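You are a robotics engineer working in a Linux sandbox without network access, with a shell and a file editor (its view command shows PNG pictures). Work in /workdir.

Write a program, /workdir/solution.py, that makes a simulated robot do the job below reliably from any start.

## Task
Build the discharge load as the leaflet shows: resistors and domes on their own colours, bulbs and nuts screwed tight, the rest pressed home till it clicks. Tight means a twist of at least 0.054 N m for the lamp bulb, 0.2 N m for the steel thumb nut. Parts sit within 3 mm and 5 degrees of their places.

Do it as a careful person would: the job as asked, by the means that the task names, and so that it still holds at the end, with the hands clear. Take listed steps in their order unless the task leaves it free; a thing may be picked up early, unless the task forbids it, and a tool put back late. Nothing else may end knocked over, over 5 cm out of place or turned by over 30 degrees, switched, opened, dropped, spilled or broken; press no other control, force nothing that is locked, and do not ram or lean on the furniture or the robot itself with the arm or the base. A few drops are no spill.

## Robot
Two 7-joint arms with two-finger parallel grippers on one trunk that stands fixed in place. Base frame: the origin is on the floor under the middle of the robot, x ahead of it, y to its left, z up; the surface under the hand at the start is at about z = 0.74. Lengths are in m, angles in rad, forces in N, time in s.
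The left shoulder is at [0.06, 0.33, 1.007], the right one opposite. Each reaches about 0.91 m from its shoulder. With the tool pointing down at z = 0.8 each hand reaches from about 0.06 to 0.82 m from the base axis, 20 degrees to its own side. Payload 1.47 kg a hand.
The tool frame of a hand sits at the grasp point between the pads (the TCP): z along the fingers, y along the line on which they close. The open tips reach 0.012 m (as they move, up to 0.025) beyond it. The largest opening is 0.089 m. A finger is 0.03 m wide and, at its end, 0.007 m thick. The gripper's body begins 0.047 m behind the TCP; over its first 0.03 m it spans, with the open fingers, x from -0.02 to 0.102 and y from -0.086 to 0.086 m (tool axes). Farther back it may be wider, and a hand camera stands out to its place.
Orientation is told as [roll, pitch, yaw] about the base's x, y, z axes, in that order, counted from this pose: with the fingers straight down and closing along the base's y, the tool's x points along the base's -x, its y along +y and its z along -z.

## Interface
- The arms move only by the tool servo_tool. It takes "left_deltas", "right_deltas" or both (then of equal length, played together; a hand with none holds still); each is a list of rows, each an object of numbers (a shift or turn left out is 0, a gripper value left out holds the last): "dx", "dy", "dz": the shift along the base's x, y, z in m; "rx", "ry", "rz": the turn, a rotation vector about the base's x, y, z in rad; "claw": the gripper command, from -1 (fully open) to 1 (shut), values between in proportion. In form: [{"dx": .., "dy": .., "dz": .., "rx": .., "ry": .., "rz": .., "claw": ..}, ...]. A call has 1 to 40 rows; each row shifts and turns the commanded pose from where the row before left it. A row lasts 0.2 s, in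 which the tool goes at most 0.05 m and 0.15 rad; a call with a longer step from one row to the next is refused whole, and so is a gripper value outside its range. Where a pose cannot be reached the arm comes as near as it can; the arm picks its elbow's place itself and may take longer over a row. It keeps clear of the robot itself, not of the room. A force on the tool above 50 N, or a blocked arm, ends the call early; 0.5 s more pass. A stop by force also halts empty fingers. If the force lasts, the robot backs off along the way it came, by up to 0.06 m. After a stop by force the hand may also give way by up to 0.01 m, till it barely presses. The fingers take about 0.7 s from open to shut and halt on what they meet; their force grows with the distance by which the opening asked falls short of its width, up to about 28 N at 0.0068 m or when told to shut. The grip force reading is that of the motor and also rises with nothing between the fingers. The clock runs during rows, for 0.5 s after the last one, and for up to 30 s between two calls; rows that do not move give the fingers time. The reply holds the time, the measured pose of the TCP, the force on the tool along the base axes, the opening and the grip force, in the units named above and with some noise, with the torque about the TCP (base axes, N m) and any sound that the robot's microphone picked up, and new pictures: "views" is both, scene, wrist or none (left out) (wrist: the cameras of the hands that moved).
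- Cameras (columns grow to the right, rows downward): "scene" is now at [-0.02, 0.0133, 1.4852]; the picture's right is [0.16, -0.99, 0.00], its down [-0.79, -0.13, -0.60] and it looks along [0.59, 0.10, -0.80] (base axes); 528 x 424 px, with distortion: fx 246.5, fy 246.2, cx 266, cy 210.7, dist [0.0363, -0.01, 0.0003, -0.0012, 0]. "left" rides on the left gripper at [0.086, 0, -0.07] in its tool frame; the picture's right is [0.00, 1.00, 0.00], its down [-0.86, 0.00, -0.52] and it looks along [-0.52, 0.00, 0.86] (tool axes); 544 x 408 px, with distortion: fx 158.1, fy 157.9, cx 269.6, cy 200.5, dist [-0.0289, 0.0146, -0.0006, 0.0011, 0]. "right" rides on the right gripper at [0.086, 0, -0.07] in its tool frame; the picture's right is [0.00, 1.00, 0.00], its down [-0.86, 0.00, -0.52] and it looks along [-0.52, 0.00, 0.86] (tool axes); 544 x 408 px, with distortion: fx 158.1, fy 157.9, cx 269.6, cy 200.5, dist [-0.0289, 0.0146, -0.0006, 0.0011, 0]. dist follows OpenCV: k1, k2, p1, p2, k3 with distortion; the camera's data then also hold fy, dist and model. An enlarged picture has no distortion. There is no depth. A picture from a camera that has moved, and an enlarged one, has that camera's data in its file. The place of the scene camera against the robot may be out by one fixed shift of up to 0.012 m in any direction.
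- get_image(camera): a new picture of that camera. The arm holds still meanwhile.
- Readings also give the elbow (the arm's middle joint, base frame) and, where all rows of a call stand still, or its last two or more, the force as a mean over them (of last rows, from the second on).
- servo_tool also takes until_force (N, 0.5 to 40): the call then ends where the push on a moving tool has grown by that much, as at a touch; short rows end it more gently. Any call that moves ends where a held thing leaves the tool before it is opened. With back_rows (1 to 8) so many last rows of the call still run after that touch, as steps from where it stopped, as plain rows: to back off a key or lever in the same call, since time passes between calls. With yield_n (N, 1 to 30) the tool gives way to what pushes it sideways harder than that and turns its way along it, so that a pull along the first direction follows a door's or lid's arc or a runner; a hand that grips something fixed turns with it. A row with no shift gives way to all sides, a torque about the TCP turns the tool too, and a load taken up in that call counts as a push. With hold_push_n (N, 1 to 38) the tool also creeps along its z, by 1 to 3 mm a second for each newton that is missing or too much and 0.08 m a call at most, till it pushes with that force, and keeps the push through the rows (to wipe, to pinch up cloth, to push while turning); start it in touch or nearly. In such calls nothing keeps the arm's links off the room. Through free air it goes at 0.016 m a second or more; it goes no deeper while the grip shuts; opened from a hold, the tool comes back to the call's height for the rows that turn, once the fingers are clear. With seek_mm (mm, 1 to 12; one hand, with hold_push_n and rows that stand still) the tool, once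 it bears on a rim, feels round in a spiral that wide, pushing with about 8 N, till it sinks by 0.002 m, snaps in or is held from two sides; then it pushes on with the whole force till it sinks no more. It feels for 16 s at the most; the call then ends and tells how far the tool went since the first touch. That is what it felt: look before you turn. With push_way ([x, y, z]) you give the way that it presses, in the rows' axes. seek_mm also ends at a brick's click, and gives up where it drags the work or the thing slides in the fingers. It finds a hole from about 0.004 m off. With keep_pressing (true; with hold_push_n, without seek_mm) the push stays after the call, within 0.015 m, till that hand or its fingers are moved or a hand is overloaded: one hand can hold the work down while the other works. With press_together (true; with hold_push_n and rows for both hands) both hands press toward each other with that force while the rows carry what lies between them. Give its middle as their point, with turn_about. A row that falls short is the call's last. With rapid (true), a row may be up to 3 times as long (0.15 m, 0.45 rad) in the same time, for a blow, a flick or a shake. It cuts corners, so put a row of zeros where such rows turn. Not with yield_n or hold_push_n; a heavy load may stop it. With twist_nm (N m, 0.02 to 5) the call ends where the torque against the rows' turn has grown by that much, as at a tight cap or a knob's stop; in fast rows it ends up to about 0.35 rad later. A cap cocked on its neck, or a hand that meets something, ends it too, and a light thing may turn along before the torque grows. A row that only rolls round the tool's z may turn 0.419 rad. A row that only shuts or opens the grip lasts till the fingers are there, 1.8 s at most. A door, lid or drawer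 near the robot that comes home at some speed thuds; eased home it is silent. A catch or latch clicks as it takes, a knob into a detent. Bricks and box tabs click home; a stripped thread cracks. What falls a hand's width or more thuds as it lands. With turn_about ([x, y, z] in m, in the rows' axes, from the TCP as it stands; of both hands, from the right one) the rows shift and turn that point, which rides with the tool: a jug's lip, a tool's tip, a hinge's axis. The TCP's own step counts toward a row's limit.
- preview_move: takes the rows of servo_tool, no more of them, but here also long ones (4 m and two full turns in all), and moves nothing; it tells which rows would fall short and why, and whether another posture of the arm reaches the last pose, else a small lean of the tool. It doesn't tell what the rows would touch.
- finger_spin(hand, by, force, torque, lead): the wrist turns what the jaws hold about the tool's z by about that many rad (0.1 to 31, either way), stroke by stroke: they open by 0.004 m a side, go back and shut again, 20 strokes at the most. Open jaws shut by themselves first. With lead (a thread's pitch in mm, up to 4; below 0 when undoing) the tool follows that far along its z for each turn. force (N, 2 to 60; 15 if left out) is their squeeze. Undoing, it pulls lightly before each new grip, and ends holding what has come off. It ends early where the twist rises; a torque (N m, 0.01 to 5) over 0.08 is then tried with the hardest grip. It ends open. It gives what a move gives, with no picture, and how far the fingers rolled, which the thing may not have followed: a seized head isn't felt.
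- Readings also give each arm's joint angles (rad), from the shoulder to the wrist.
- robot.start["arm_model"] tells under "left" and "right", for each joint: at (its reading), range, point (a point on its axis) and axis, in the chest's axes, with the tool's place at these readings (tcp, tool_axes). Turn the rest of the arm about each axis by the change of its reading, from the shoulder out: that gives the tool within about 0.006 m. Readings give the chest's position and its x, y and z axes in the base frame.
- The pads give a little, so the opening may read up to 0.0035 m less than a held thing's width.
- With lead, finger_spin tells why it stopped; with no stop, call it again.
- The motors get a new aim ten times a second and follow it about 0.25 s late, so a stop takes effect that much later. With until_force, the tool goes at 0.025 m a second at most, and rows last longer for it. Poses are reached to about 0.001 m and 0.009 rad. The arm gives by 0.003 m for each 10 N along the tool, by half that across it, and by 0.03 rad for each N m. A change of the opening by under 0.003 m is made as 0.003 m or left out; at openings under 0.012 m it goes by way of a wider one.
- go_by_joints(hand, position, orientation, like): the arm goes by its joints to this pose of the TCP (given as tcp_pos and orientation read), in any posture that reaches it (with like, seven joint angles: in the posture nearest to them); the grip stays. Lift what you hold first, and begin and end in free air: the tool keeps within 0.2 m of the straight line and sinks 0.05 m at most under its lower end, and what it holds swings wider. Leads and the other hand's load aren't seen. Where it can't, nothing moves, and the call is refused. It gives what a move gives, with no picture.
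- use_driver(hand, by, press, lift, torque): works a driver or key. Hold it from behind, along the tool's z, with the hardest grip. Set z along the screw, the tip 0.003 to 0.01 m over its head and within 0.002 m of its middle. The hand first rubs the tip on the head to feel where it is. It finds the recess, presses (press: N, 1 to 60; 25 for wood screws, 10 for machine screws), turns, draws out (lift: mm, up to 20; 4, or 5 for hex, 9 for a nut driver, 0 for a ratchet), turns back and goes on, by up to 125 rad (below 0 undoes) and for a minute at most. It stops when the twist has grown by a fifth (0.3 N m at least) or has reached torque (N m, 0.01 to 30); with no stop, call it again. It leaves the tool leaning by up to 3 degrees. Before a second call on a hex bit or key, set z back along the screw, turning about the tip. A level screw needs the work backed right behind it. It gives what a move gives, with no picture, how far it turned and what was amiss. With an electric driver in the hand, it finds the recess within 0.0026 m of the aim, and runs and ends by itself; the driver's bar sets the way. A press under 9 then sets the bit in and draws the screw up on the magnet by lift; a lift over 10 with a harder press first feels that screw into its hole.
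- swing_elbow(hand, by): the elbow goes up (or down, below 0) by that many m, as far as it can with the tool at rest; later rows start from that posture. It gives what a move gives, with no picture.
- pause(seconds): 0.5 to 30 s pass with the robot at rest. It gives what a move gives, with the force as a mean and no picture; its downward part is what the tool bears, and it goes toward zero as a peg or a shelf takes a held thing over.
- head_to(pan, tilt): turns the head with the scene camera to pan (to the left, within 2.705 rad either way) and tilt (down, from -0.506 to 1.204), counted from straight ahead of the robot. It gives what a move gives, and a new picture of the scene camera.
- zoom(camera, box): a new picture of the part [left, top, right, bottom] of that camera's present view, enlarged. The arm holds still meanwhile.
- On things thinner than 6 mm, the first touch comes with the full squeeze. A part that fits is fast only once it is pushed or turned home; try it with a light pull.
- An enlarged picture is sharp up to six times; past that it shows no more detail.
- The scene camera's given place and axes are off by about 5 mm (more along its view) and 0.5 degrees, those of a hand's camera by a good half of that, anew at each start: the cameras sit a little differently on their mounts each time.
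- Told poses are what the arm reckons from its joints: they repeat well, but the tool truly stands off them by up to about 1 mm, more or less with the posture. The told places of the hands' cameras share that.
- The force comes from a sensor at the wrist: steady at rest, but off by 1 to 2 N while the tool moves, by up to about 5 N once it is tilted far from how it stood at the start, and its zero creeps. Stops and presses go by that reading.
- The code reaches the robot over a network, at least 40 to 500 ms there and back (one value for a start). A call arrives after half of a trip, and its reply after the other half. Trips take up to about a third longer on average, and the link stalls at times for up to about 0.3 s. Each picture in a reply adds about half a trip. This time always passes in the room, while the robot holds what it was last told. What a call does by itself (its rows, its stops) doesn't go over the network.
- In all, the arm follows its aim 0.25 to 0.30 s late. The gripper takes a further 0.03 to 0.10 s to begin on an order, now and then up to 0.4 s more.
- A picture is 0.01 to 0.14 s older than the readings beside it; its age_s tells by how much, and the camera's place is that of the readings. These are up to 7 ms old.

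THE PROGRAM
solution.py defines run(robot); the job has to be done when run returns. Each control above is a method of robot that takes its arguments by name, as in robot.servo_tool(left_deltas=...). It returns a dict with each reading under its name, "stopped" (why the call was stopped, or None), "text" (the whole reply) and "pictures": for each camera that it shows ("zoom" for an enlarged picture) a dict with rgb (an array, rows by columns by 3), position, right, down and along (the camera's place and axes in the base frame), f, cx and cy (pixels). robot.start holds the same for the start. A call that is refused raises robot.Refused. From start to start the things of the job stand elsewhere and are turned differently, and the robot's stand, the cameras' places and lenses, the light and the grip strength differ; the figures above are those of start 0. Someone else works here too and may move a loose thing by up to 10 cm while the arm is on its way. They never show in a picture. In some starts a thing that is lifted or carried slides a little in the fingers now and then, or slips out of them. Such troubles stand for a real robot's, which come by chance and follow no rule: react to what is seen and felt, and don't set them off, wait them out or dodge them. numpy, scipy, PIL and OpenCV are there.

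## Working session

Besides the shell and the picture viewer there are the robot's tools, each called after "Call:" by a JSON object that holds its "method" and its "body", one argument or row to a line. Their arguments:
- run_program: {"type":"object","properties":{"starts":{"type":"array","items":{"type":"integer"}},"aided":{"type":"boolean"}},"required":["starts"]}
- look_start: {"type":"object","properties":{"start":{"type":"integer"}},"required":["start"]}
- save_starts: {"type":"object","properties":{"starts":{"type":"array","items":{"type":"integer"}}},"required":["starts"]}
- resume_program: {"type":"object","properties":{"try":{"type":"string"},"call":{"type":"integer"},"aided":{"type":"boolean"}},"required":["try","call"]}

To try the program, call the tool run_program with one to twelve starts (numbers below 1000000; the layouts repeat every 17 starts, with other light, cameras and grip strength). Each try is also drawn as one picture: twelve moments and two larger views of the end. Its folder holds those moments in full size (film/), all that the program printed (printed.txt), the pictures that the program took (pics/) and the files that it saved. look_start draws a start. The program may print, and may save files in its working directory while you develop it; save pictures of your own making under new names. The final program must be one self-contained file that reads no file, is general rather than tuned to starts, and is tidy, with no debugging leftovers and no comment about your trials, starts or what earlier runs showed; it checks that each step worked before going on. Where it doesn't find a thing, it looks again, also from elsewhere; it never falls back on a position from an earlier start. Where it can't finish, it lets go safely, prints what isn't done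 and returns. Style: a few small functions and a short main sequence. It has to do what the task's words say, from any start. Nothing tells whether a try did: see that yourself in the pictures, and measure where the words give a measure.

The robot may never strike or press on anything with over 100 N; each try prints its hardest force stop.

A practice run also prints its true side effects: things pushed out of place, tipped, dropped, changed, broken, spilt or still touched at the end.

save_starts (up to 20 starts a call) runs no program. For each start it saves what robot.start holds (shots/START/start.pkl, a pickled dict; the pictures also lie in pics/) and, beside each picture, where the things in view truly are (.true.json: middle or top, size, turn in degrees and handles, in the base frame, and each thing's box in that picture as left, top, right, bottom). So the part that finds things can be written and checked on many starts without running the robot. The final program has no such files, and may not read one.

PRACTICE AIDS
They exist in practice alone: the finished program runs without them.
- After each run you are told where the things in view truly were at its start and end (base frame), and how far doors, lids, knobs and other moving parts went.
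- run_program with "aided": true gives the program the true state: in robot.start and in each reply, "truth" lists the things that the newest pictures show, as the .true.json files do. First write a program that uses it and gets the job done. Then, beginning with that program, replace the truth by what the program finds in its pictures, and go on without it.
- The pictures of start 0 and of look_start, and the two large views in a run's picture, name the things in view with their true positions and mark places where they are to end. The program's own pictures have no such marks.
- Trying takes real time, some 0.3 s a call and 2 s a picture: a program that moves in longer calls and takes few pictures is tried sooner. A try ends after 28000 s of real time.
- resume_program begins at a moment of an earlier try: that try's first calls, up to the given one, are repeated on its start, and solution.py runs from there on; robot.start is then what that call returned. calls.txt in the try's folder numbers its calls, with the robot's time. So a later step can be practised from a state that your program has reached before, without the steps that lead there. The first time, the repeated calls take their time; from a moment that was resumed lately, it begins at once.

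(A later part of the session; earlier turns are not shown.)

```bash
cd /workdir && wc -l src/* && cat tools/mk.sh && cat exp/dev.py && cat src/h_hand.py src/i_bench.py
```

```text
   68 src/a_geometry.py
   59 src/b_arm.py
  116 src/c_shapes.py
   38 src/d_hand.py
   90 src/d_kit.py
  102 src/d_things.py
  164 src/e_view.py
  114 src/f_find.py
   35 src/g_terrain.py
   91 src/h_hand.py
  222 src/i_bench.py
  142 src/j_grasp.py
  100 src/k_pick.py
  175 src/l_fit.py
   45 src/m_job.py
 1561 total
#!/bin/bash
# tools/mk.sh exp/file.py [state.pkl]
cd /workdir; cat src/*.py exp/dev.py $1 > solution.py
if [ -n "$2" ]; then python -c "
import base64,zlib,sys
print('STATE =',base64.b64encode(zlib.compress(open('$2','rb').read())))" >> solution.py; else echo "STATE = None" >> solution.py; fi
python -c "import ast;ast.parse(open('solution.py').read())"


import pickle, time, traceback, base64, zlib, os
LOG = []
def p6(T): return np.r_[T[:3,3]*1000,Rotation.from_matrix(T[:3,:3]).as_rotvec()/DEG].round(1)
def note(*a):
    with open('notes.txt', 'a') as f: print(f'[{len(LOG)}]', *[round(float(x),4) if isinstance(x,float) else x for x in a], file=f)
def show(views, items, k=1):
    ims=[]
    for view in views:
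        im=np.ascontiguousarray(np.clip(view.rgb*(0.6+0.4*view.open[...,None]),0,255).astype(np.uint8)[...,::-1])
        for shape,pose in items:
            p,n=view.outline(shape,pose)
            for a in view.project(apply(pose,p)): cv2.circle(im,(int(a[0]*16),int(a[1]*16)),8,(255,0,255),-1,cv2.LINE_AA,4)
        ims.append(im)
    cv2.imwrite(f'v{len(LOG):04d}.jpg',np.hstack(ims),[1,92])
def desc(p):
    if p.hand is None: return 'NONE'
    f=lambda T:f'{angle(T[:3,2],-Z)/DEG*np.sign(T[2,0]+1e-6):.0f}'
    return f'{p.kind} {p.cost:.1f} {p.hand.name[0]} w{p.pinch.width*1000:.0f}+{p.pinch.gap*1000} tilt {f(p.start.tool)}/{f(p.end.tool)} skew {p.start.tool[2,1]:.2f} hold {p6(inverse(p.start.tool)@p.start.part)[:3].round()}'+(f' stroke {p6(p.end.tool)[:3]-p6(p.start.tool)[:3]}' if p.kind=='push' else '')
def where(tag, hand, target, r):
    note(tag, p6(shift(*-target[:3,3]) @ hand.pose @ hand.hold @ inverse(target) @ shift(*target[:3,3])), hand.force, hand.torque, hand.width, '|', *[f'{k[-12:]}={v}' for k,v in r.items() if k not in hand.robot.start and k!='pictures' and 'allow' not in k and 'mean' not in k and 'so far' not in k and 'stopped' not in k])
def save(b):
    st=dict(mat=b.mat,sc=b.scene_correction,things=[{k:v for k,v in t.__dict__.items() if k in ('pose','fixed')} for t in b.things],hands=[(h.mount,h.correction,h.lens,h.load and b.things.index(h.load),h.hold,h.lift[2]) for h in b.hands])
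    pickle.dump(st,open(f'state{len(LOG):04d}.pkl','wb'))
def restore(b,st):
    b.mat=st['mat']; b.scene_correction=st['sc']
    for t,d in zip(b.things,st['things']): t.__dict__.update(d)
    for h,(h.mount,h.correction,h.lens,l,h.hold,lift) in zip(b.hands,st['hands']): h.load=l and b.things[l]; h.set_lift(lift)
_ready=Bench.get_ready
def _get_ready(b):
    if STATE:
        restore(b,pickle.loads(zlib.decompress(base64.b64decode(STATE))))
        for h in b.hands: h.note(b.robot.start)
    else: _ready(b)
    note('lost', [t.name for t in b.things if t.pose is None]); hook(b)
Bench.get_ready=_get_ready
def hook(b): pass
main=run
np.set_printoptions(precision=4, suppress=True, linewidth=200)
class Logged:
    def __init__(self, robot):
        self.r = robot; self.start = robot.start; self.Refused = robot.Refused
    def __getattr__(self, name):
        def call(**kw):
            t = time.time()
            try: r = getattr(self.r, name)(**kw)
            except self.Refused as e:
                LOG.append((name, kw, {}, time.time() - t)); note('REFUSED', name, str(e)[:300]); raise
            s = {k: v for k, v in r.items() if k != 'pictures'}
            s['pictures'] = {c: {k: v for k, v in p.items() if k != 'rgb'} for c, p in r.get('pictures', {}).items()}
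            LOG.append((name, kw, s, time.time() - t))
            if r.get('stopped') and 'as much as was asked' not in r['stopped']: note('stopped:', name, r['stopped'][:200])
            if r.get('heard'): note('heard:', name, r['heard'])
            for k in r:
                if 'out of reach' in k: note('SHORT', k, str(r[k])[:100])
            return r
        return call
def run(robot):
    t = time.time()
    try: main(Logged(robot))
    except Exception: note(traceback.format_exc()); print(traceback.format_exc()[-600:])
    finally:
        note('real time', time.time() - t, 'in calls', sum(l[3] for l in LOG))
        pickle.dump((robot.start, LOG), open('log.pkl', 'wb'))


# ---------------------------------------------------------------- one arm with its hand and camera

class Trouble(Exception):
    """A step did not go as it should."""


# Balls that cover the arm: the link that each rides on, and its place from the shoulder with all joints at zero.
LINKS = [2, 2, 2, 3, 3, 4, 4, 5, 5]
BALLS = np.array([(0, 0, 170), (52, 60, 293), (52, -60, 293), (-15, 0, 376), (-25, 0, 466), (-25, 0, 556), (-25, 0, 636),
                  (-101, 0, 626), (-101, 0, 686)]) * MM


class Hand:
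    def __init__(self, robot, name):
        self.robot, self.name = robot, name
        self.aim, self.correction = np.eye(4), np.eye(4)
        self.load = self.hold = None
        self.held_width, self.clicked = 0.0, False
        self.set_lift(0.0)
        self.note(robot.start)
        picture = robot.get_image(camera=name)["pictures"][name]
        self.lens, self.mount = lens_of(picture), inverse(self.pose) @ camera_pose(picture)

    def set_lift(self, lift):
        """Allow for the hand standing this much higher than its arm tells."""
        self.lift = Z * lift
        self.arm = Arm(self.robot.start["arm_model"][self.name], self.robot.start["chest position"] + self.lift)

    def note(self, reply):
        position, orientation, self.posture, self.force, self.torque, self.width = (
            np.array(reply[f"{self.name}_{key}"], float)
            for key in ("tcp_pos", "orientation", "joint angles", "ft_force", "torque", "width"))
        self.pose = shift(*position + self.lift) @ turn(Rotation.from_euler("xyz", orientation).as_rotvec()) @ DOWN
        self.clicked |= "snap" in reply.get("heard", "")
        if np.linalg.norm((self.aim - self.pose) * (0.1, 0.1, 0.1, 1)) > 3 * MM:
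            self.aim = self.pose
        if self.load and self.width < self.held_width - 4 * MM:
            self.load = None
            raise Trouble("it slipped from the fingers")
        return reply

    def rest(self):
        return self.note(self.robot.pause(seconds=0.5))

    def play(self, rows, **options):
        return self.note(self.robot.servo_tool(**{f"{self.name}_deltas": rows}, **options))

    def glide(self, *goals, step=0.005, **options):
        """Go straight from pose to pose."""
        legs = [np.r_[(b - a)[:3, 3], turn_between(a, b)] for a, b in zip([self.aim, *goals], goals)]
        counts = np.array([max(np.linalg.norm(leg[:3]) / step, np.linalg.norm(leg[3:]) / 0.1) for leg in legs])
        counts = np.int64(counts * min(1, (40 - len(legs)) / (counts.sum() + 1e-6))) + 1
        self.aim = goals[-1]
        return self.play([dict(zip(("dx", "dy", "dz", "rx", "ry", "rz"), (leg / count).tolist()))
                          for leg, count in zip(legs, counts) for _ in range(count)], **options)

    def grip(self, width):
        return self.play([{"claw": float(np.clip(1 - 2 * width / WIDEST, -1, 1))}])

    def swing(self, posture):
        """Go to a posture by the joints, in stretches short enough to keep to the straight way between them."""
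        count = int(np.abs(posture - self.posture)[:6].max() / 0.9) + 1
        for stop in np.linspace(self.posture, posture, count + 1)[1:]:
            pose = self.arm.frames([stop])[0, 6] @ self.arm.tool
            reply = self.note(self.robot.go_by_joints(
                hand=self.name, position=(pose[:3, 3] - self.lift).tolist(), like=stop.tolist(),
                orientation=Rotation.from_matrix((pose @ DOWN)[:3, :3]).as_euler("xyz").tolist()))
            if reply["stopped"]:
                raise Trouble(reply["stopped"])
            self.aim = pose

    def balls(self, frames):
        links = frames[:, LINKS, :3]
        return np.einsum("pbij,bj->pbi", links[..., :3], BALLS + self.arm.shoulder) + links[..., 3]

    def skin(self):
        """Points on the hand and on its load, in the tool's frame."""
        points = thinned(hand_shape(round(self.width / MM)).edges[:, :3], 400)
        return np.vstack([points, apply(self.hold, thinned(self.load.shape.edges[:, :3], 150))]) if self.load else points

    def look(self, point, radius):
        """An enlarged view of a point's surroundings, with the hand itself blanked out."""
        self.rest()
        x, y, depth = apply(inverse(self.pose @ self.mount @ self.correction), point)
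        view = enlarged(self.robot, self.name, self.lens, np.array([x, y, radius]) / max(depth, 0.02), self.correction)
        view.pose = shift(*self.lift) @ view.pose
        for _, corners in hand_solids(self.width)[:9]:
            view.blank(apply(self.pose, corners * MM), 1 + int(view.focal * 0.012))
        return view


# ---------------------------------------------------------------- the workplace: what is where, and moving about in it

OUTWARD = turn(Z * np.pi) @ DOWN
PARKED = {"left": shift(0.3, 0.33, 1.25) @ OUTWARD, "right": shift(0.3, -0.4, 1.25) @ OUTWARD}
AREA = np.array([(0.2, -0.8), (1.05, 0.85)])
SURE, LIKELY = 0.5, 0.2


class Bench:
    def __init__(self, robot):
        self.robot, self.steps = robot, leaflet_steps()
        self.hands = [Hand(robot, "left"), Hand(robot, "right")]
        self.board, self.leaflet = Thing("board", BOARD), Thing("leaflet", LEAFLET)
        self.parts = [part for step in self.steps for part in step]
        self.things = [self.board, self.leaflet, Thing("large rack", LARGE_RACK), Thing("small rack", SMALL_RACK, 2),
                       *self.parts, Thing("stand", STAND, 2)]
        self.mat, self.scene_correction = AREA, np.eye(4)

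    def terrain(self, without=None):
        return Terrain([thing for thing in self.things if thing.pose is not None and thing is not without])

    def other(self, hand):
        return self.hands[hand is self.hands[0]]

    @property
    def wall(self):
        return self.mat[1, 1]

    # Moving

    def room(self, hand, postures, terrain, skin=None):
        """How far the arm (and the given points on its hand) keeps from each kind of obstacle, less a margin."""
        frames = hand.arm.frames(postures)
        balls, other = hand.balls(frames), self.other(hand)
        others = np.vstack([other.balls(other.arm.frames([other.posture]))[0], other.arm.shoulder,
                            apply(other.pose, [(0, 0, -0.02), (0.03, 0, -0.1)])])
        tools = frames[:, 6] @ hand.arm.tool
        own = np.concatenate([balls, tools[:, None, :3, 3]], axis=1)
        room = [terrain.clearance(balls[:, 3:], 60) - 0.06, self.wall - 0.09 - balls[..., 1],
                np.linalg.norm(own[:, :, None] - others, axis=3).min(2) - 0.18, own[:, 5:, 0] - 0.12]
        if skin is not None:
            skin = skin @ tools[:, :3, :3].transpose(0, 2, 1) + tools[:, None, :3, 3]
            room += [terrain.clearance(skin, 20) - 0.025, self.wall - 0.03 - skin[..., 1]]
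            if hand.load:
                room += [tools[:, :2, 3] - self.mat[0] - 0.06, TABLE + 0.22 - tools[:, 2:3, 3]]
        return np.transpose([kind.min(1) for kind in room])

    def posture_for(self, hand, pose, terrain, near=None):
        """The easiest free posture for a pose, or the one closest to a given posture, and its cost."""
        postures = hand.arm.postures(pose, margin=0.1)
        if not len(postures):
            return np.inf, None
        slack = np.minimum(postures - hand.arm.limits[:, 0], hand.arm.limits[:, 1] - postures)
        costs = postures ** 2 @ (0.15, 0, 0.4, 0, 0.05, 0, 0.01) + np.exp(-slack / 0.2).sum(1) * 3
        costs += np.exp((0.7 - postures[:, 3]) / 0.25)
        if near is not None:
            costs = np.abs(postures - near).max(1)
        postures, costs = postures[np.argsort(costs)[:40]], np.sort(costs)[:40]
        room = self.room(hand, postures, terrain).min(1)
        costs = np.where(room > 0, costs + 0.3 * np.exp(-np.abs(room) / 0.02), np.inf)
        return costs.min(), postures[costs.argmin()]

    def routes(self, hand, goal, terrain):
        """Free ways through joint space from the present posture to a goal, the most direct first."""
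        skin, chance = hand.skin(), np.random.default_rng(0)
        least = np.minimum(self.room(hand, [hand.posture, goal], terrain, skin).min(0), 0) - MM
        for spread in np.linspace(0, 0.8, 400):
            shares = np.array([[0.4 * chance.random()], [1 - 0.4 * chance.random()]])
            detour = hand.posture + shares * (goal - hand.posture) + chance.normal(0, spread, 7)
            stops = [*np.clip(detour, *(hand.arm.limits + (0.1, -0.1)).T), goal] if spread else [goal]
            path = [np.linspace(a, b, int(np.abs(b - a).max() / 0.04) + 2) for a, b in zip([hand.posture, *stops], stops)]
            if np.all(self.room(hand, np.vstack(path), terrain, skin) > least):
                yield stops

    def clear_over(self, hand, pose, terrain):
        """The pose, raised until the hand and its load are well clear of everything."""
        return shift(z=max(0, 0.035 - terrain.clearance(apply(pose, hand.skin()), 20).min())) @ pose

    def rise(self, hand):
        terrain = self.terrain()
        for _ in range(3):
            if (risen := self.clear_over(hand, hand.pose, terrain))[2, 3] > hand.pose[2, 3] + 5 * MM:
                hand.glide(risen, step=0.01)

    def travel(self, hand, pose, near=None):
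        """Rise into free air and go to a pose, or to the lowest one in free air over it."""
        terrain = self.terrain()
        self.rise(hand)
        cost, goal = self.posture_for(hand, self.clear_over(hand, pose, terrain), terrain, near)
        for _ in range(3 if cost < np.inf else 0):
            begun = hand.posture
            for stops in itertools.islice(self.routes(hand, goal, terrain), 5):
                try:
                    for stop in stops:
                        hand.swing(stop)
                    return
                except self.robot.Refused:
                    if hand.posture is not begun:
                        break
        raise Trouble(f"the {hand.name} arm has no free way")

    def park(self, hand):
        if np.linalg.norm(hand.pose - PARKED[hand.name]) > 0.05:
            self.travel(hand, PARKED[hand.name])

    # Looking

    def overview(self):
        """The whole mat from the head camera, joined from enlarged pictures, with both arms out of the way."""
        for hand in self.hands:
            self.park(hand)
        lens = lens_of(self.robot.head_to(pan=0, tilt=0.9)["pictures"]["scene"])
        aims = [(x, -0.14, 0.22) for x in (-0.5, 0, 0.5)] + [(x, 0.23, 0.22) for x in (-0.72, -0.24, 0.24, 0.72)]
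        return [enlarged(self.robot, "scene", lens, aim, self.scene_correction) for aim in aims]

    def find_fixtures(self, views):
        """The mat, whose left edge lies against the wall, and the board and the leaflet on it."""
        view = overhead(views, *AREA, 2 * MM)
        mat = cv2.morphologyEx(is_mat(view.rgb) * view.open, cv2.MORPH_OPEN, np.ones((7, 7)))
        columns, rows = (np.flatnonzero(mat.mean(axis) > 0.2) for axis in (0, 1))
        self.mat = view.on_level([(columns[-1], rows[-1] - 10), (columns[0], rows[0] + 8)], TABLE)[:, :2]
        silhouettes = View(np.where(mat[..., None], MAT, PALETTE["white"][0]), view.pose, view.focal, view.centre)
        for thing, seen in ((self.board, views), (self.leaflet, [silhouettes])):
            score, thing.pose = max(Survey(overhead(seen, *self.mat, 1.5 * MM)).seek(thing), key=first, default=(0, None))
            if score < LIKELY:
                raise Trouble(f"the {thing.name} is not to be seen")
            thing.pose, thing.fixed, thing.score = thing.levelled(thing.pose), True, score

    def take_stock(self, views, low, high, pixel):
        """Bring up to date where the loose things in a part of the table are."""
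        view = overhead(views, np.maximum(low, self.mat[0]), np.minimum(high, self.mat[1]), pixel)
        corners = apply(self.leaflet.pose, LEAFLET.edges[:, :3])
        view.blank(corners[corners[:, 2] < (TABLE + 3 * view.eye[2]) / 4], 5)
        view.screens = [(PLINTH, self.board.pose)]
        survey, doubtful = Survey(view), {}

        def accept(thing, pose, score):
            thing.pose, thing.score = pose, score
            survey.explain(thing.shape, pose)
            del doubtful[thing]

        for thing in self.things:
            if any(hand.load is thing for hand in self.hands):
                continue
            if thing.pose is None:
                doubtful[thing] = []
            elif not thing.fixed and view.frames(thing.shape, thing.pose):
                score, pose = survey.settle(thing.shape, thing.pose)
                if score > SURE:
                    thing.pose = pose
                else:
                    doubtful[thing], thing.pose = [(1.3, pose)], None
            if thing.pose is not None:
                survey.explain(thing.shape, thing.pose)
        for thing in sorted(doubtful, key=lambda thing: -thing.shape.girth * thing.shape.radius):
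            matches = survey.seek(thing)
            doubtful[thing] += [(1, pose) for score, pose in matches if score > LIKELY]
            score, pose = max(matches, key=first, default=(0, None))
            if score > SURE:
                accept(thing, pose, score)
        while doubtful:
            score, thing, pose = max(((favour * survey.rate(thing.shape, pose)[0], thing, pose) for thing, matches
                                      in doubtful.items() for favour, pose in matches), key=first, default=(0, 0, 0))
            if score < LIKELY:
                break
            accept(thing, pose, score)
        return view

    def sight_board(self, views):
        """Where the board seems to be in the views of one camera, as a view, points on the board and their pixels."""
        middle = self.board.pose[:2, 3]
        survey = Survey(overhead(views, middle - (0.2, 0.3), middle + (0.2, 0.3), MM))
        rough = survey.settle(BOARD, survey.rate(BOARD, self.board.pose, 0.05, 3)[1])[1]
        view = views[0] if len(views) == 1 else survey.view
        pose, share = fit_pose([view], BOARD, rough, [5 * MM] * 3 + [DEG] * 3, (5, 4, 3, 2, 1.2, 0.8, 0.6))
        points = view.outline(BOARD, pose)[0]
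        note('board seen', p6(pose), share)
        return [(views[0], points, views[0].project(apply(pose, points)))] if share > 0.35 else []

    def align(self, sightings, camera_spread, board_spread):
        """Move the board to where all sightings agree, and return the correction of the camera's pose."""
        def misses(values):
            board, correction = nudged(self.board.pose, values[:6] * board_spread), nudge(values[6:] * camera_spread)
            gaps = [view.project(apply(view.pose @ inverse(view.pose @ correction) @ board, points)) - pixels
                    for view, points, pixels in sightings]
            return np.r_[np.vstack(gaps).ravel() / 5, values]

        values = least_squares(misses, np.zeros(12)).x; res=misses(values).std()*5
        self.board.pose = nudged(self.board.pose, values[:6] * board_spread)
        note('aligned', p6(self.board.pose), p6(nudge(values[6:] * camera_spread)), res)
        return nudge(values[6:] * camera_spread)

    def calibrate(self, hand):
        """Find how the hand's camera truly sits, from views of the board from several sides."""
        sightings = []
        middle = apply(self.board.pose, (-0.01, 0.07 * np.sign(hand.arm.shoulder[1]), 0.03))
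        outward = np.arctan2(*(middle - hand.arm.shoulder)[1::-1])
        for yaw, lean in ((-120, -10), (-55, 20), (0, -10), (55, 20), (120, -10)):
            with contextlib.suppress(Trouble):
                self.travel(hand, shift(*middle) @ turn(Z * outward) @ turn(-Y * 0.2) @ turn(Z * yaw * DEG) @ OUTWARD
                            @ turn(Y * lean * DEG) @ shift(-0.06, 0, -0.13))
                sightings += self.sight_board([hand.look(middle, 0.15)])
        if len(sightings) < 2:
            raise Trouble(f"the {hand.name} hand does not see the board")
        hand.correction = hand.correction @ self.align(
            sightings, [4 * MM] * 3 + [0.5 * DEG] * 3, (0.03, 0.03, 2 * MM, 0.1 * DEG, 0.1 * DEG, 2 * DEG))
        hand.set_lift(TABLE - self.board.pose[2, 3])
        self.board.pose = self.board.levelled(self.board.pose)
        self.park(hand)

    def get_ready(self):
        views = self.overview()
        self.find_fixtures(views)
        for hand in self.hands:
            self.calibrate(hand)
        self.scene_correction = self.align(self.sight_board(views), [8 * MM] * 3 + [0.6 * DEG] * 3, np.zeros(6))
        views, board = self.overview(), self.board.pose
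        self.find_fixtures(views)
        self.board.pose = board
        self.take_stock(views, *self.mat, MM)
```

```bash
cd /workdir && cat src/j_grasp.py src/k_pick.py
```

```text
# ---------------------------------------------------------------- choosing a grasp

TIPS = np.array([(x, 0, z) for x in range(-56, 57, 4) for z in np.arange(-24, 26, 1.5)]) * MM
Stance = collections.namedtuple("Stance", "part tool posture")
Plan = collections.namedtuple("Plan", "cost kind hand pinch start end")
NO_PLAN = Plan(25, None, None, None, None, None)
SHUT = Pinch(None, 0.0, None, 0.0)


@functools.cache
def jaws(width, gap):
    """Points on the hand, both shut on this width and opened by the gap, counted from the middle of the shut tips."""
    shapes = [hand_shape(round(opening / MM)) for opening in (width, width + 2 * gap)]
    return np.vstack([rows[:, :3] for shape in shapes for rows in (shape.edges, shape.faces)]) - Z * tip_reach(width)


def styles(part, pinch, step):
    """The tool's directions in the part's frame, each with the places for the tips and how poorly they hold."""
    patch = apply(pinch.frame, pinch.patch)
    for tilt in np.arange(-180, 180, step):
        if tilt and part.fold == ROUND and abs(pinch.frame[:3, 1] @ part.axis) > 0.9 or part.axis is Y and abs(tilt) > 70:
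            continue
        frame = pinch.frame @ turn(Y * tilt * DEG) @ DOWN
        on_pad = apply(inverse(frame), patch) - TIPS[:, None]
        inset = np.minimum(0.015 - np.abs(on_pad[..., 0]), 0.02 - np.abs(on_pad[..., 2] + 0.02))
        depth = inset.max(1)
        held = inset > np.minimum(depth - MM, MM)[:, None]
        held = held / held.sum(1, keepdims=True)
        middle = held @ patch
        spread = np.sqrt(np.abs(held @ patch ** 2 - middle ** 2).sum(1))
        costs = (6 * np.exp(-depth / (2.7 * MM)) + np.minimum(3.5 * MM / (spread + MM), 2) ** 2
                 + np.sqrt(middle ** 2 @ (1, 1, 0.1)) / 0.012 + (GAP - pinch.gap) / (0.5 * MM))
        usable = depth > (-0.1 * min(pinch.width, 0.025) if part.fold == ROUND else 1.5 * MM)
        usable &= TIPS[:, 2] - apply(inverse(frame), part.shape.corners)[:, 2].min() < 0.052
        if usable.any():
            yield frame, TIPS[usable], costs[usable]


def slant_cost(frame):
    """Hands that point down and close level are best; those that lean too far are ruled out."""
    slant, skew = np.arccos(np.clip(-frame[2, 2], -1, 1)), abs(frame[2, 1])
    return (slant / (45 * DEG)) ** 2 + 6 * skew ** 2 if slant < 70 * DEG and skew < 0.75 else np.inf


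def crowding(bench, terrain, points, moves):
    """The cost of how near the points of a hand come to other things, for each of the moves."""
    to_wall = bench.wall - points[:, 1].max() - moves[:, 1]
    costs = np.where(to_wall > 8 * MM, np.exp(-np.abs(to_wall) / 0.02), np.inf)
    near = points[terrain.clearance(points, 60) + moves[:, 2].min() < 6 * MM]
    near = near[np.argsort(near[:, 2])]
    near = near[np.unique(terrain.cells(near) @ (terrain.CELLS[1], 1), return_index=True)[1]]
    level, which = np.unique(moves.round(3) * (1, 1, 0), axis=0, return_inverse=True)
    for margin, cost in ((0, np.inf), (1, 3), (2, 1), (5, 0.5)):
        clearance = terrain.clearance(near + level[:, None], margin).min(1, initial=1)[which.ravel()] + moves[:, 2]
        costs += np.where(clearance < MM, cost, 0.5 * np.exp(-np.abs(clearance) / MM))
        if np.isinf(costs).all():
            break
    return costs


def stances(bench, hand, terrain, pinch, grasp, tips, poses, allowance=np.inf):
    """For each place of the tips, the cost of the best of the part's poses, and that pose with the arm's posture."""
    costs, chosen = np.full(len(tips), np.inf), np.full(len(tips), None)
    for slant, pose in sorted(((slant_cost(pose @ grasp), pose) for pose in poses), key=first):
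        frame, places = pose @ grasp, tips - Z * tip_reach(pinch.width)
        if slant < min(allowance, costs.min() + 0.5):
            cost, posture = bench.posture_for(hand, frame @ shift(*places.mean(0)), terrain)
            if cost + slant < min(allowance, costs.min() + 0.5):
                points = apply(frame, jaws(pinch.width, pinch.gap))
                cost = cost + slant + crowding(bench, terrain, points, tips @ frame[:3, :3].T)
                for k in np.flatnonzero(cost < costs):
                    costs[k], chosen[k] = cost[k], Stance(pose, frame @ shift(*places[k]), posture)
    return costs, chosen


def plan_grasp(bench, hands, part, terrain, kind):
    """The best grasp of the part as it lies. One of the kind "seat" must also serve to put it into its seat."""
    ends, pinches = [part.alike(part.pose)], part.pinches + [pinch._replace(gap=GAP / 2) for pinch in part.pinches]
    if kind == "seat":
        ends, pinches = [*ends, part.alike(bench.board.pose @ part.seat)], part.pinches
    best, options = NO_PLAN, []
    for pinch in pinches:
        for grasp, tips, costs in styles(part, pinch, 15 / len(ends)):
            slants = sum(min(slant_cost(pose @ grasp) for pose in poses) for poses in ends)
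            options.append((costs.min() + slants, pinch, grasp, tips, costs))
    for (least, pinch, grasp, tips, costs), hand in itertools.product(sorted(options, key=first), hands):
        if least + 0.3 < best.cost:
            chosen = []
            for poses in ends:
                more, found = stances(bench, hand, terrain, pinch, grasp, tips, poses, best.cost - costs.min())
                costs, chosen = costs + more, [*chosen, found]
            k = costs.argmin()
            best = min(best, Plan(costs[k], kind, hand, pinch, chosen[0][k], chosen[-1][k]), key=first)
    return best


def push_strokes(part, terrain):
    """The free ways to slide the part: how hemmed in it then is, a frame facing the side to push on, and the stroke."""
    body = apply(part.pose, thinned(part.shape.faces[:, :3], 400))
    along = part.pose[:3, :3] @ (part.axis if abs(part.pose[2, :3] @ part.axis) < 0.7 else X)
    lowest = min(terrain.clearance(body, 0).min(), 0) - MM
    for side, veer in itertools.product(range(4), (-0.5, 0, 0.5)):
        face = shift(*part.pose[:3, 3]) @ turn(Z * (np.arctan2(along[1], along[0]) + side * np.pi / 2))
        steps = np.outer(np.arange(8, 41, 4) * MM, (face @ turn(Z * veer))[:3, 0])
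        steps = steps[np.cumprod(np.mean(terrain.clearance(body + steps[:, None], 0) < max(lowest, -3 * MM), 1) < 0.01) > 0]
        if len(steps) > 1:
            hemmed = np.mean(terrain.under(body + steps[-1], 14) > face[2, 3] - 3 * MM)
            yield 10 * hemmed - len(steps) / 3 + 3, face @ shift(apply(inverse(face), body)[:, 0].min()), steps[-1]


def plan_push(bench, hands, part, terrain):
    """The best stroke of the shut fingers that slides the part toward open space."""
    best = NO_PLAN
    for (hemmed, face, stroke), hand in itertools.product(sorted(push_strokes(part, terrain), key=first), hands):
        for yaw, lean, aside, height in itertools.product((0, 90, 180, 270), (0, 0.4), (0, -0.007, 0.007), (-0.003, 0.002)):
            grasp = (shift(-0.003, aside, height) @ turn(-Y * lean) @ shift(-0.007 if yaw % 180 else -0.015)
                     @ turn(Z * yaw * DEG) @ DOWN)
            tips = np.outer(np.linspace(0, 1, 5), stroke @ (face @ grasp)[:3, :3])
            cost = 6 + hemmed + (abs(aside) + height) / 0.005
            costs, found = stances(bench, hand, terrain, SHUT, grasp, tips, [face], best.cost - cost)
            best = min(best, Plan(cost + costs.max(), "push", hand, SHUT, found[0], found[-1]), key=first)
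    return best


def choose_plan(bench, part, hands):
    """Take the part straight to its seat; failing that, aside to a free spot; failing that, push it or look closer."""
    terrain = bench.terrain(without=part)
    plan, detour = plan_grasp(bench, hands, part, terrain, "seat"), 3.5 + 2 * part.moves
    if plan.cost > detour + 1:
        aside = plan_grasp(bench, hands, part, terrain, "aside")
        plan = aside if aside.cost + detour < plan.cost or not plan.hand else plan
    if plan.cost > 12 - 2 * part.misses:
        push = plan_push(bench, hands, part, terrain)
        plan = push if push.hand and push.cost < plan.cost + 2 * part.misses else plan
    if not plan.hand:
        plan = plan_grasp(bench, hands, part, Terrain([]), "look")
    note('plan', part.name, desc(plan))
    if not plan.hand:
        raise Trouble("it is out of reach")
    return plan


# ---------------------------------------------------------------- picking a part up

FINE = (3, 2, 1.2, 0.8, 0.6)


def crossing(eyes, points):
    """The place nearest to all the lines from the eyes through the points, and how far they miss it."""
    across = np.array([np.eye(3) - np.outer(way, way) for way in unit(np.subtract(points, eyes))])
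    place = np.linalg.solve(across.sum(0) + 1e-3 * np.eye(3), np.einsum("kij,kj->i", across, points) + 1e-3 * points[-1])
    return place, np.linalg.norm(np.einsum("kij,kj->ki", across, points - place), axis=1).max()


def likeliest(part, pose, views):
    """Of the poses that look much like this one, the one whose colours and edges suit the views best."""
    if len(poses := part.lookalikes(pose)) == 1:
        return pose
    poses = [fit_pose(views, part.shape, pose, [2 * MM] * 3 + [3 * DEG] * 3, FINE)[0] for pose in poses]
    rates = np.sum([[survey.rate(part.shape, pose)[0] for pose in poses] for survey in map(Survey, views)], axis=0)
    note('lookalikes', rates)
    return poses[rates.argmax()]


def refine(part, views):
    """Fit the part's pose to close views: flat on the mat, unless it clearly fits better raised or tilted."""
    guess = likeliest(part, part.pose, views)
    pose, share = fit_pose(views, part.shape, part.levelled(guess), (3 * MM, 3 * MM, MM, DEG, DEG, 6 * DEG), FINE)
    fits = [(share + 0.03, pose)]
    for tilt in [(0, 0)] if share > 0.65 else itertools.product((0, -0.35, 0.35), repeat=2):
        rough = nudged(guess, (0, 0, 0, *tilt, 0))
        fits.append(fit_pose(views, part.shape, rough, [4 * MM] * 3 + [15 * DEG] * 3, (4, 3, *FINE))[::-1])
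    share, pose = max(fits, key=first)
    part.pose = likeliest(part, pose, views)
    note('refined', part.name, p6(part.pose), np.array([f[0] for f in fits]).round(2)); show(views, [(part.shape, part.pose)])
    return share


def observe(bench, hand, part):
    """Take stock around a part from where the hand is. Returns a close view of it and where it seems to be."""
    middle = part.pose[:3, 3]
    bench.take_stock([hand.look(middle, 0.14)], middle[:2] - 0.2, middle[:2] + 0.2, 0.7 * MM)
    if part.pose is None:
        raise Trouble("it is no longer where it was")
    return hand.look(part.pose[:3, 3], part.shape.radius + 0.015), part.pose[:3, 3]


def close_in(bench, part):
    """Bring a hand over the part, looking at it from two places on the way. Returns the plan for moving it."""
    plan, looks, planned_for = choose_plan(bench, part, bench.hands), [], part.pose
    hand = plan.hand
    bench.park(bench.other(hand))
    hand.grip(max(0.07, plan.pinch.width + 2 * GAP))
    for number in range(7):
        tool = plan.start.tool
        back = unit((0.3 * unit(hand.arm.shoulder - tool[:3, 3]) - tool[:3, 2]) * (1, 1, 0))
        bench.travel(hand, tool if looks else shift(*0.08 * back + 0.1 * Z) @ tool, plan.start.posture)
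        looks = [*looks[:1], observe(bench, hand, part)]
        views, places = zip(*looks)
        place, miss = crossing([view.eye for view in views], places)
        note('crossing', place, miss)
        if miss > 3 * MM or abs(place[2] - part.pose[2, 3] - 0.015) > 0.035:
            looks = []
        elif len(looks) > 1:
            part.pose = shift(*place - part.pose[:3, 3]) @ part.pose
            if refine(part, views) < 0.25:
                part.pose = None
                raise Trouble("it does not look like that part")
        moved = np.linalg.norm((part.pose - planned_for)[:3, 3])
        if moved > 0.01 or len(looks) > 1 and (moved > MM or number == 1):
            plan, planned_for = choose_plan(bench, part, [hand]), part.pose
        if len(looks) > 1 and np.linalg.norm(turn_between(hand.pose, plan.start.tool)) < 0.3:
            return plan
    raise Trouble("it does not keep still")


def reach_down(plan):
    """Bring the fingers down beside the part, at the last along the faces of their pads."""
    hand, tool = plan.hand, plan.start.tool
    hand.grip(plan.pinch.width + 2 * plan.pinch.gap)
    hand.glide(shift(*0.03 * unit(Z - tool[2, 1] * tool[:3, 1])) @ tool, tool, until_force=6)
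    note('at grasp', p6(inverse(tool) @ hand.pose), hand.posture, plan.start.posture)
    if np.linalg.norm((hand.pose - tool)[:3, 3]) > 3 * MM:
        raise Trouble("the fingers did not get down to it")


def take_hold(part, plan):
    hand = plan.hand
    hand.grip(0)
    note('width', hand.width, plan.pinch.width)
    if abs(hand.width + MM - plan.pinch.width) > 4 * MM:
        hand.grip(max(hand.width, plan.pinch.width) + 2 * GAP)
        raise Trouble("the fingers did not get hold of it")
    hand.load, hand.held_width, hand.hold, part.pose = part, hand.width, inverse(hand.pose) @ plan.start.part, None
    hand.hold[1, 3] = (inverse(plan.start.tool) @ plan.start.part)[1, 3]


def push(part, plan):
    plan.hand.glide(plan.end.tool, until_force=10)
    part.pose = shift(*(plan.hand.pose - plan.start.tool)[:2, 3]) @ part.pose
```

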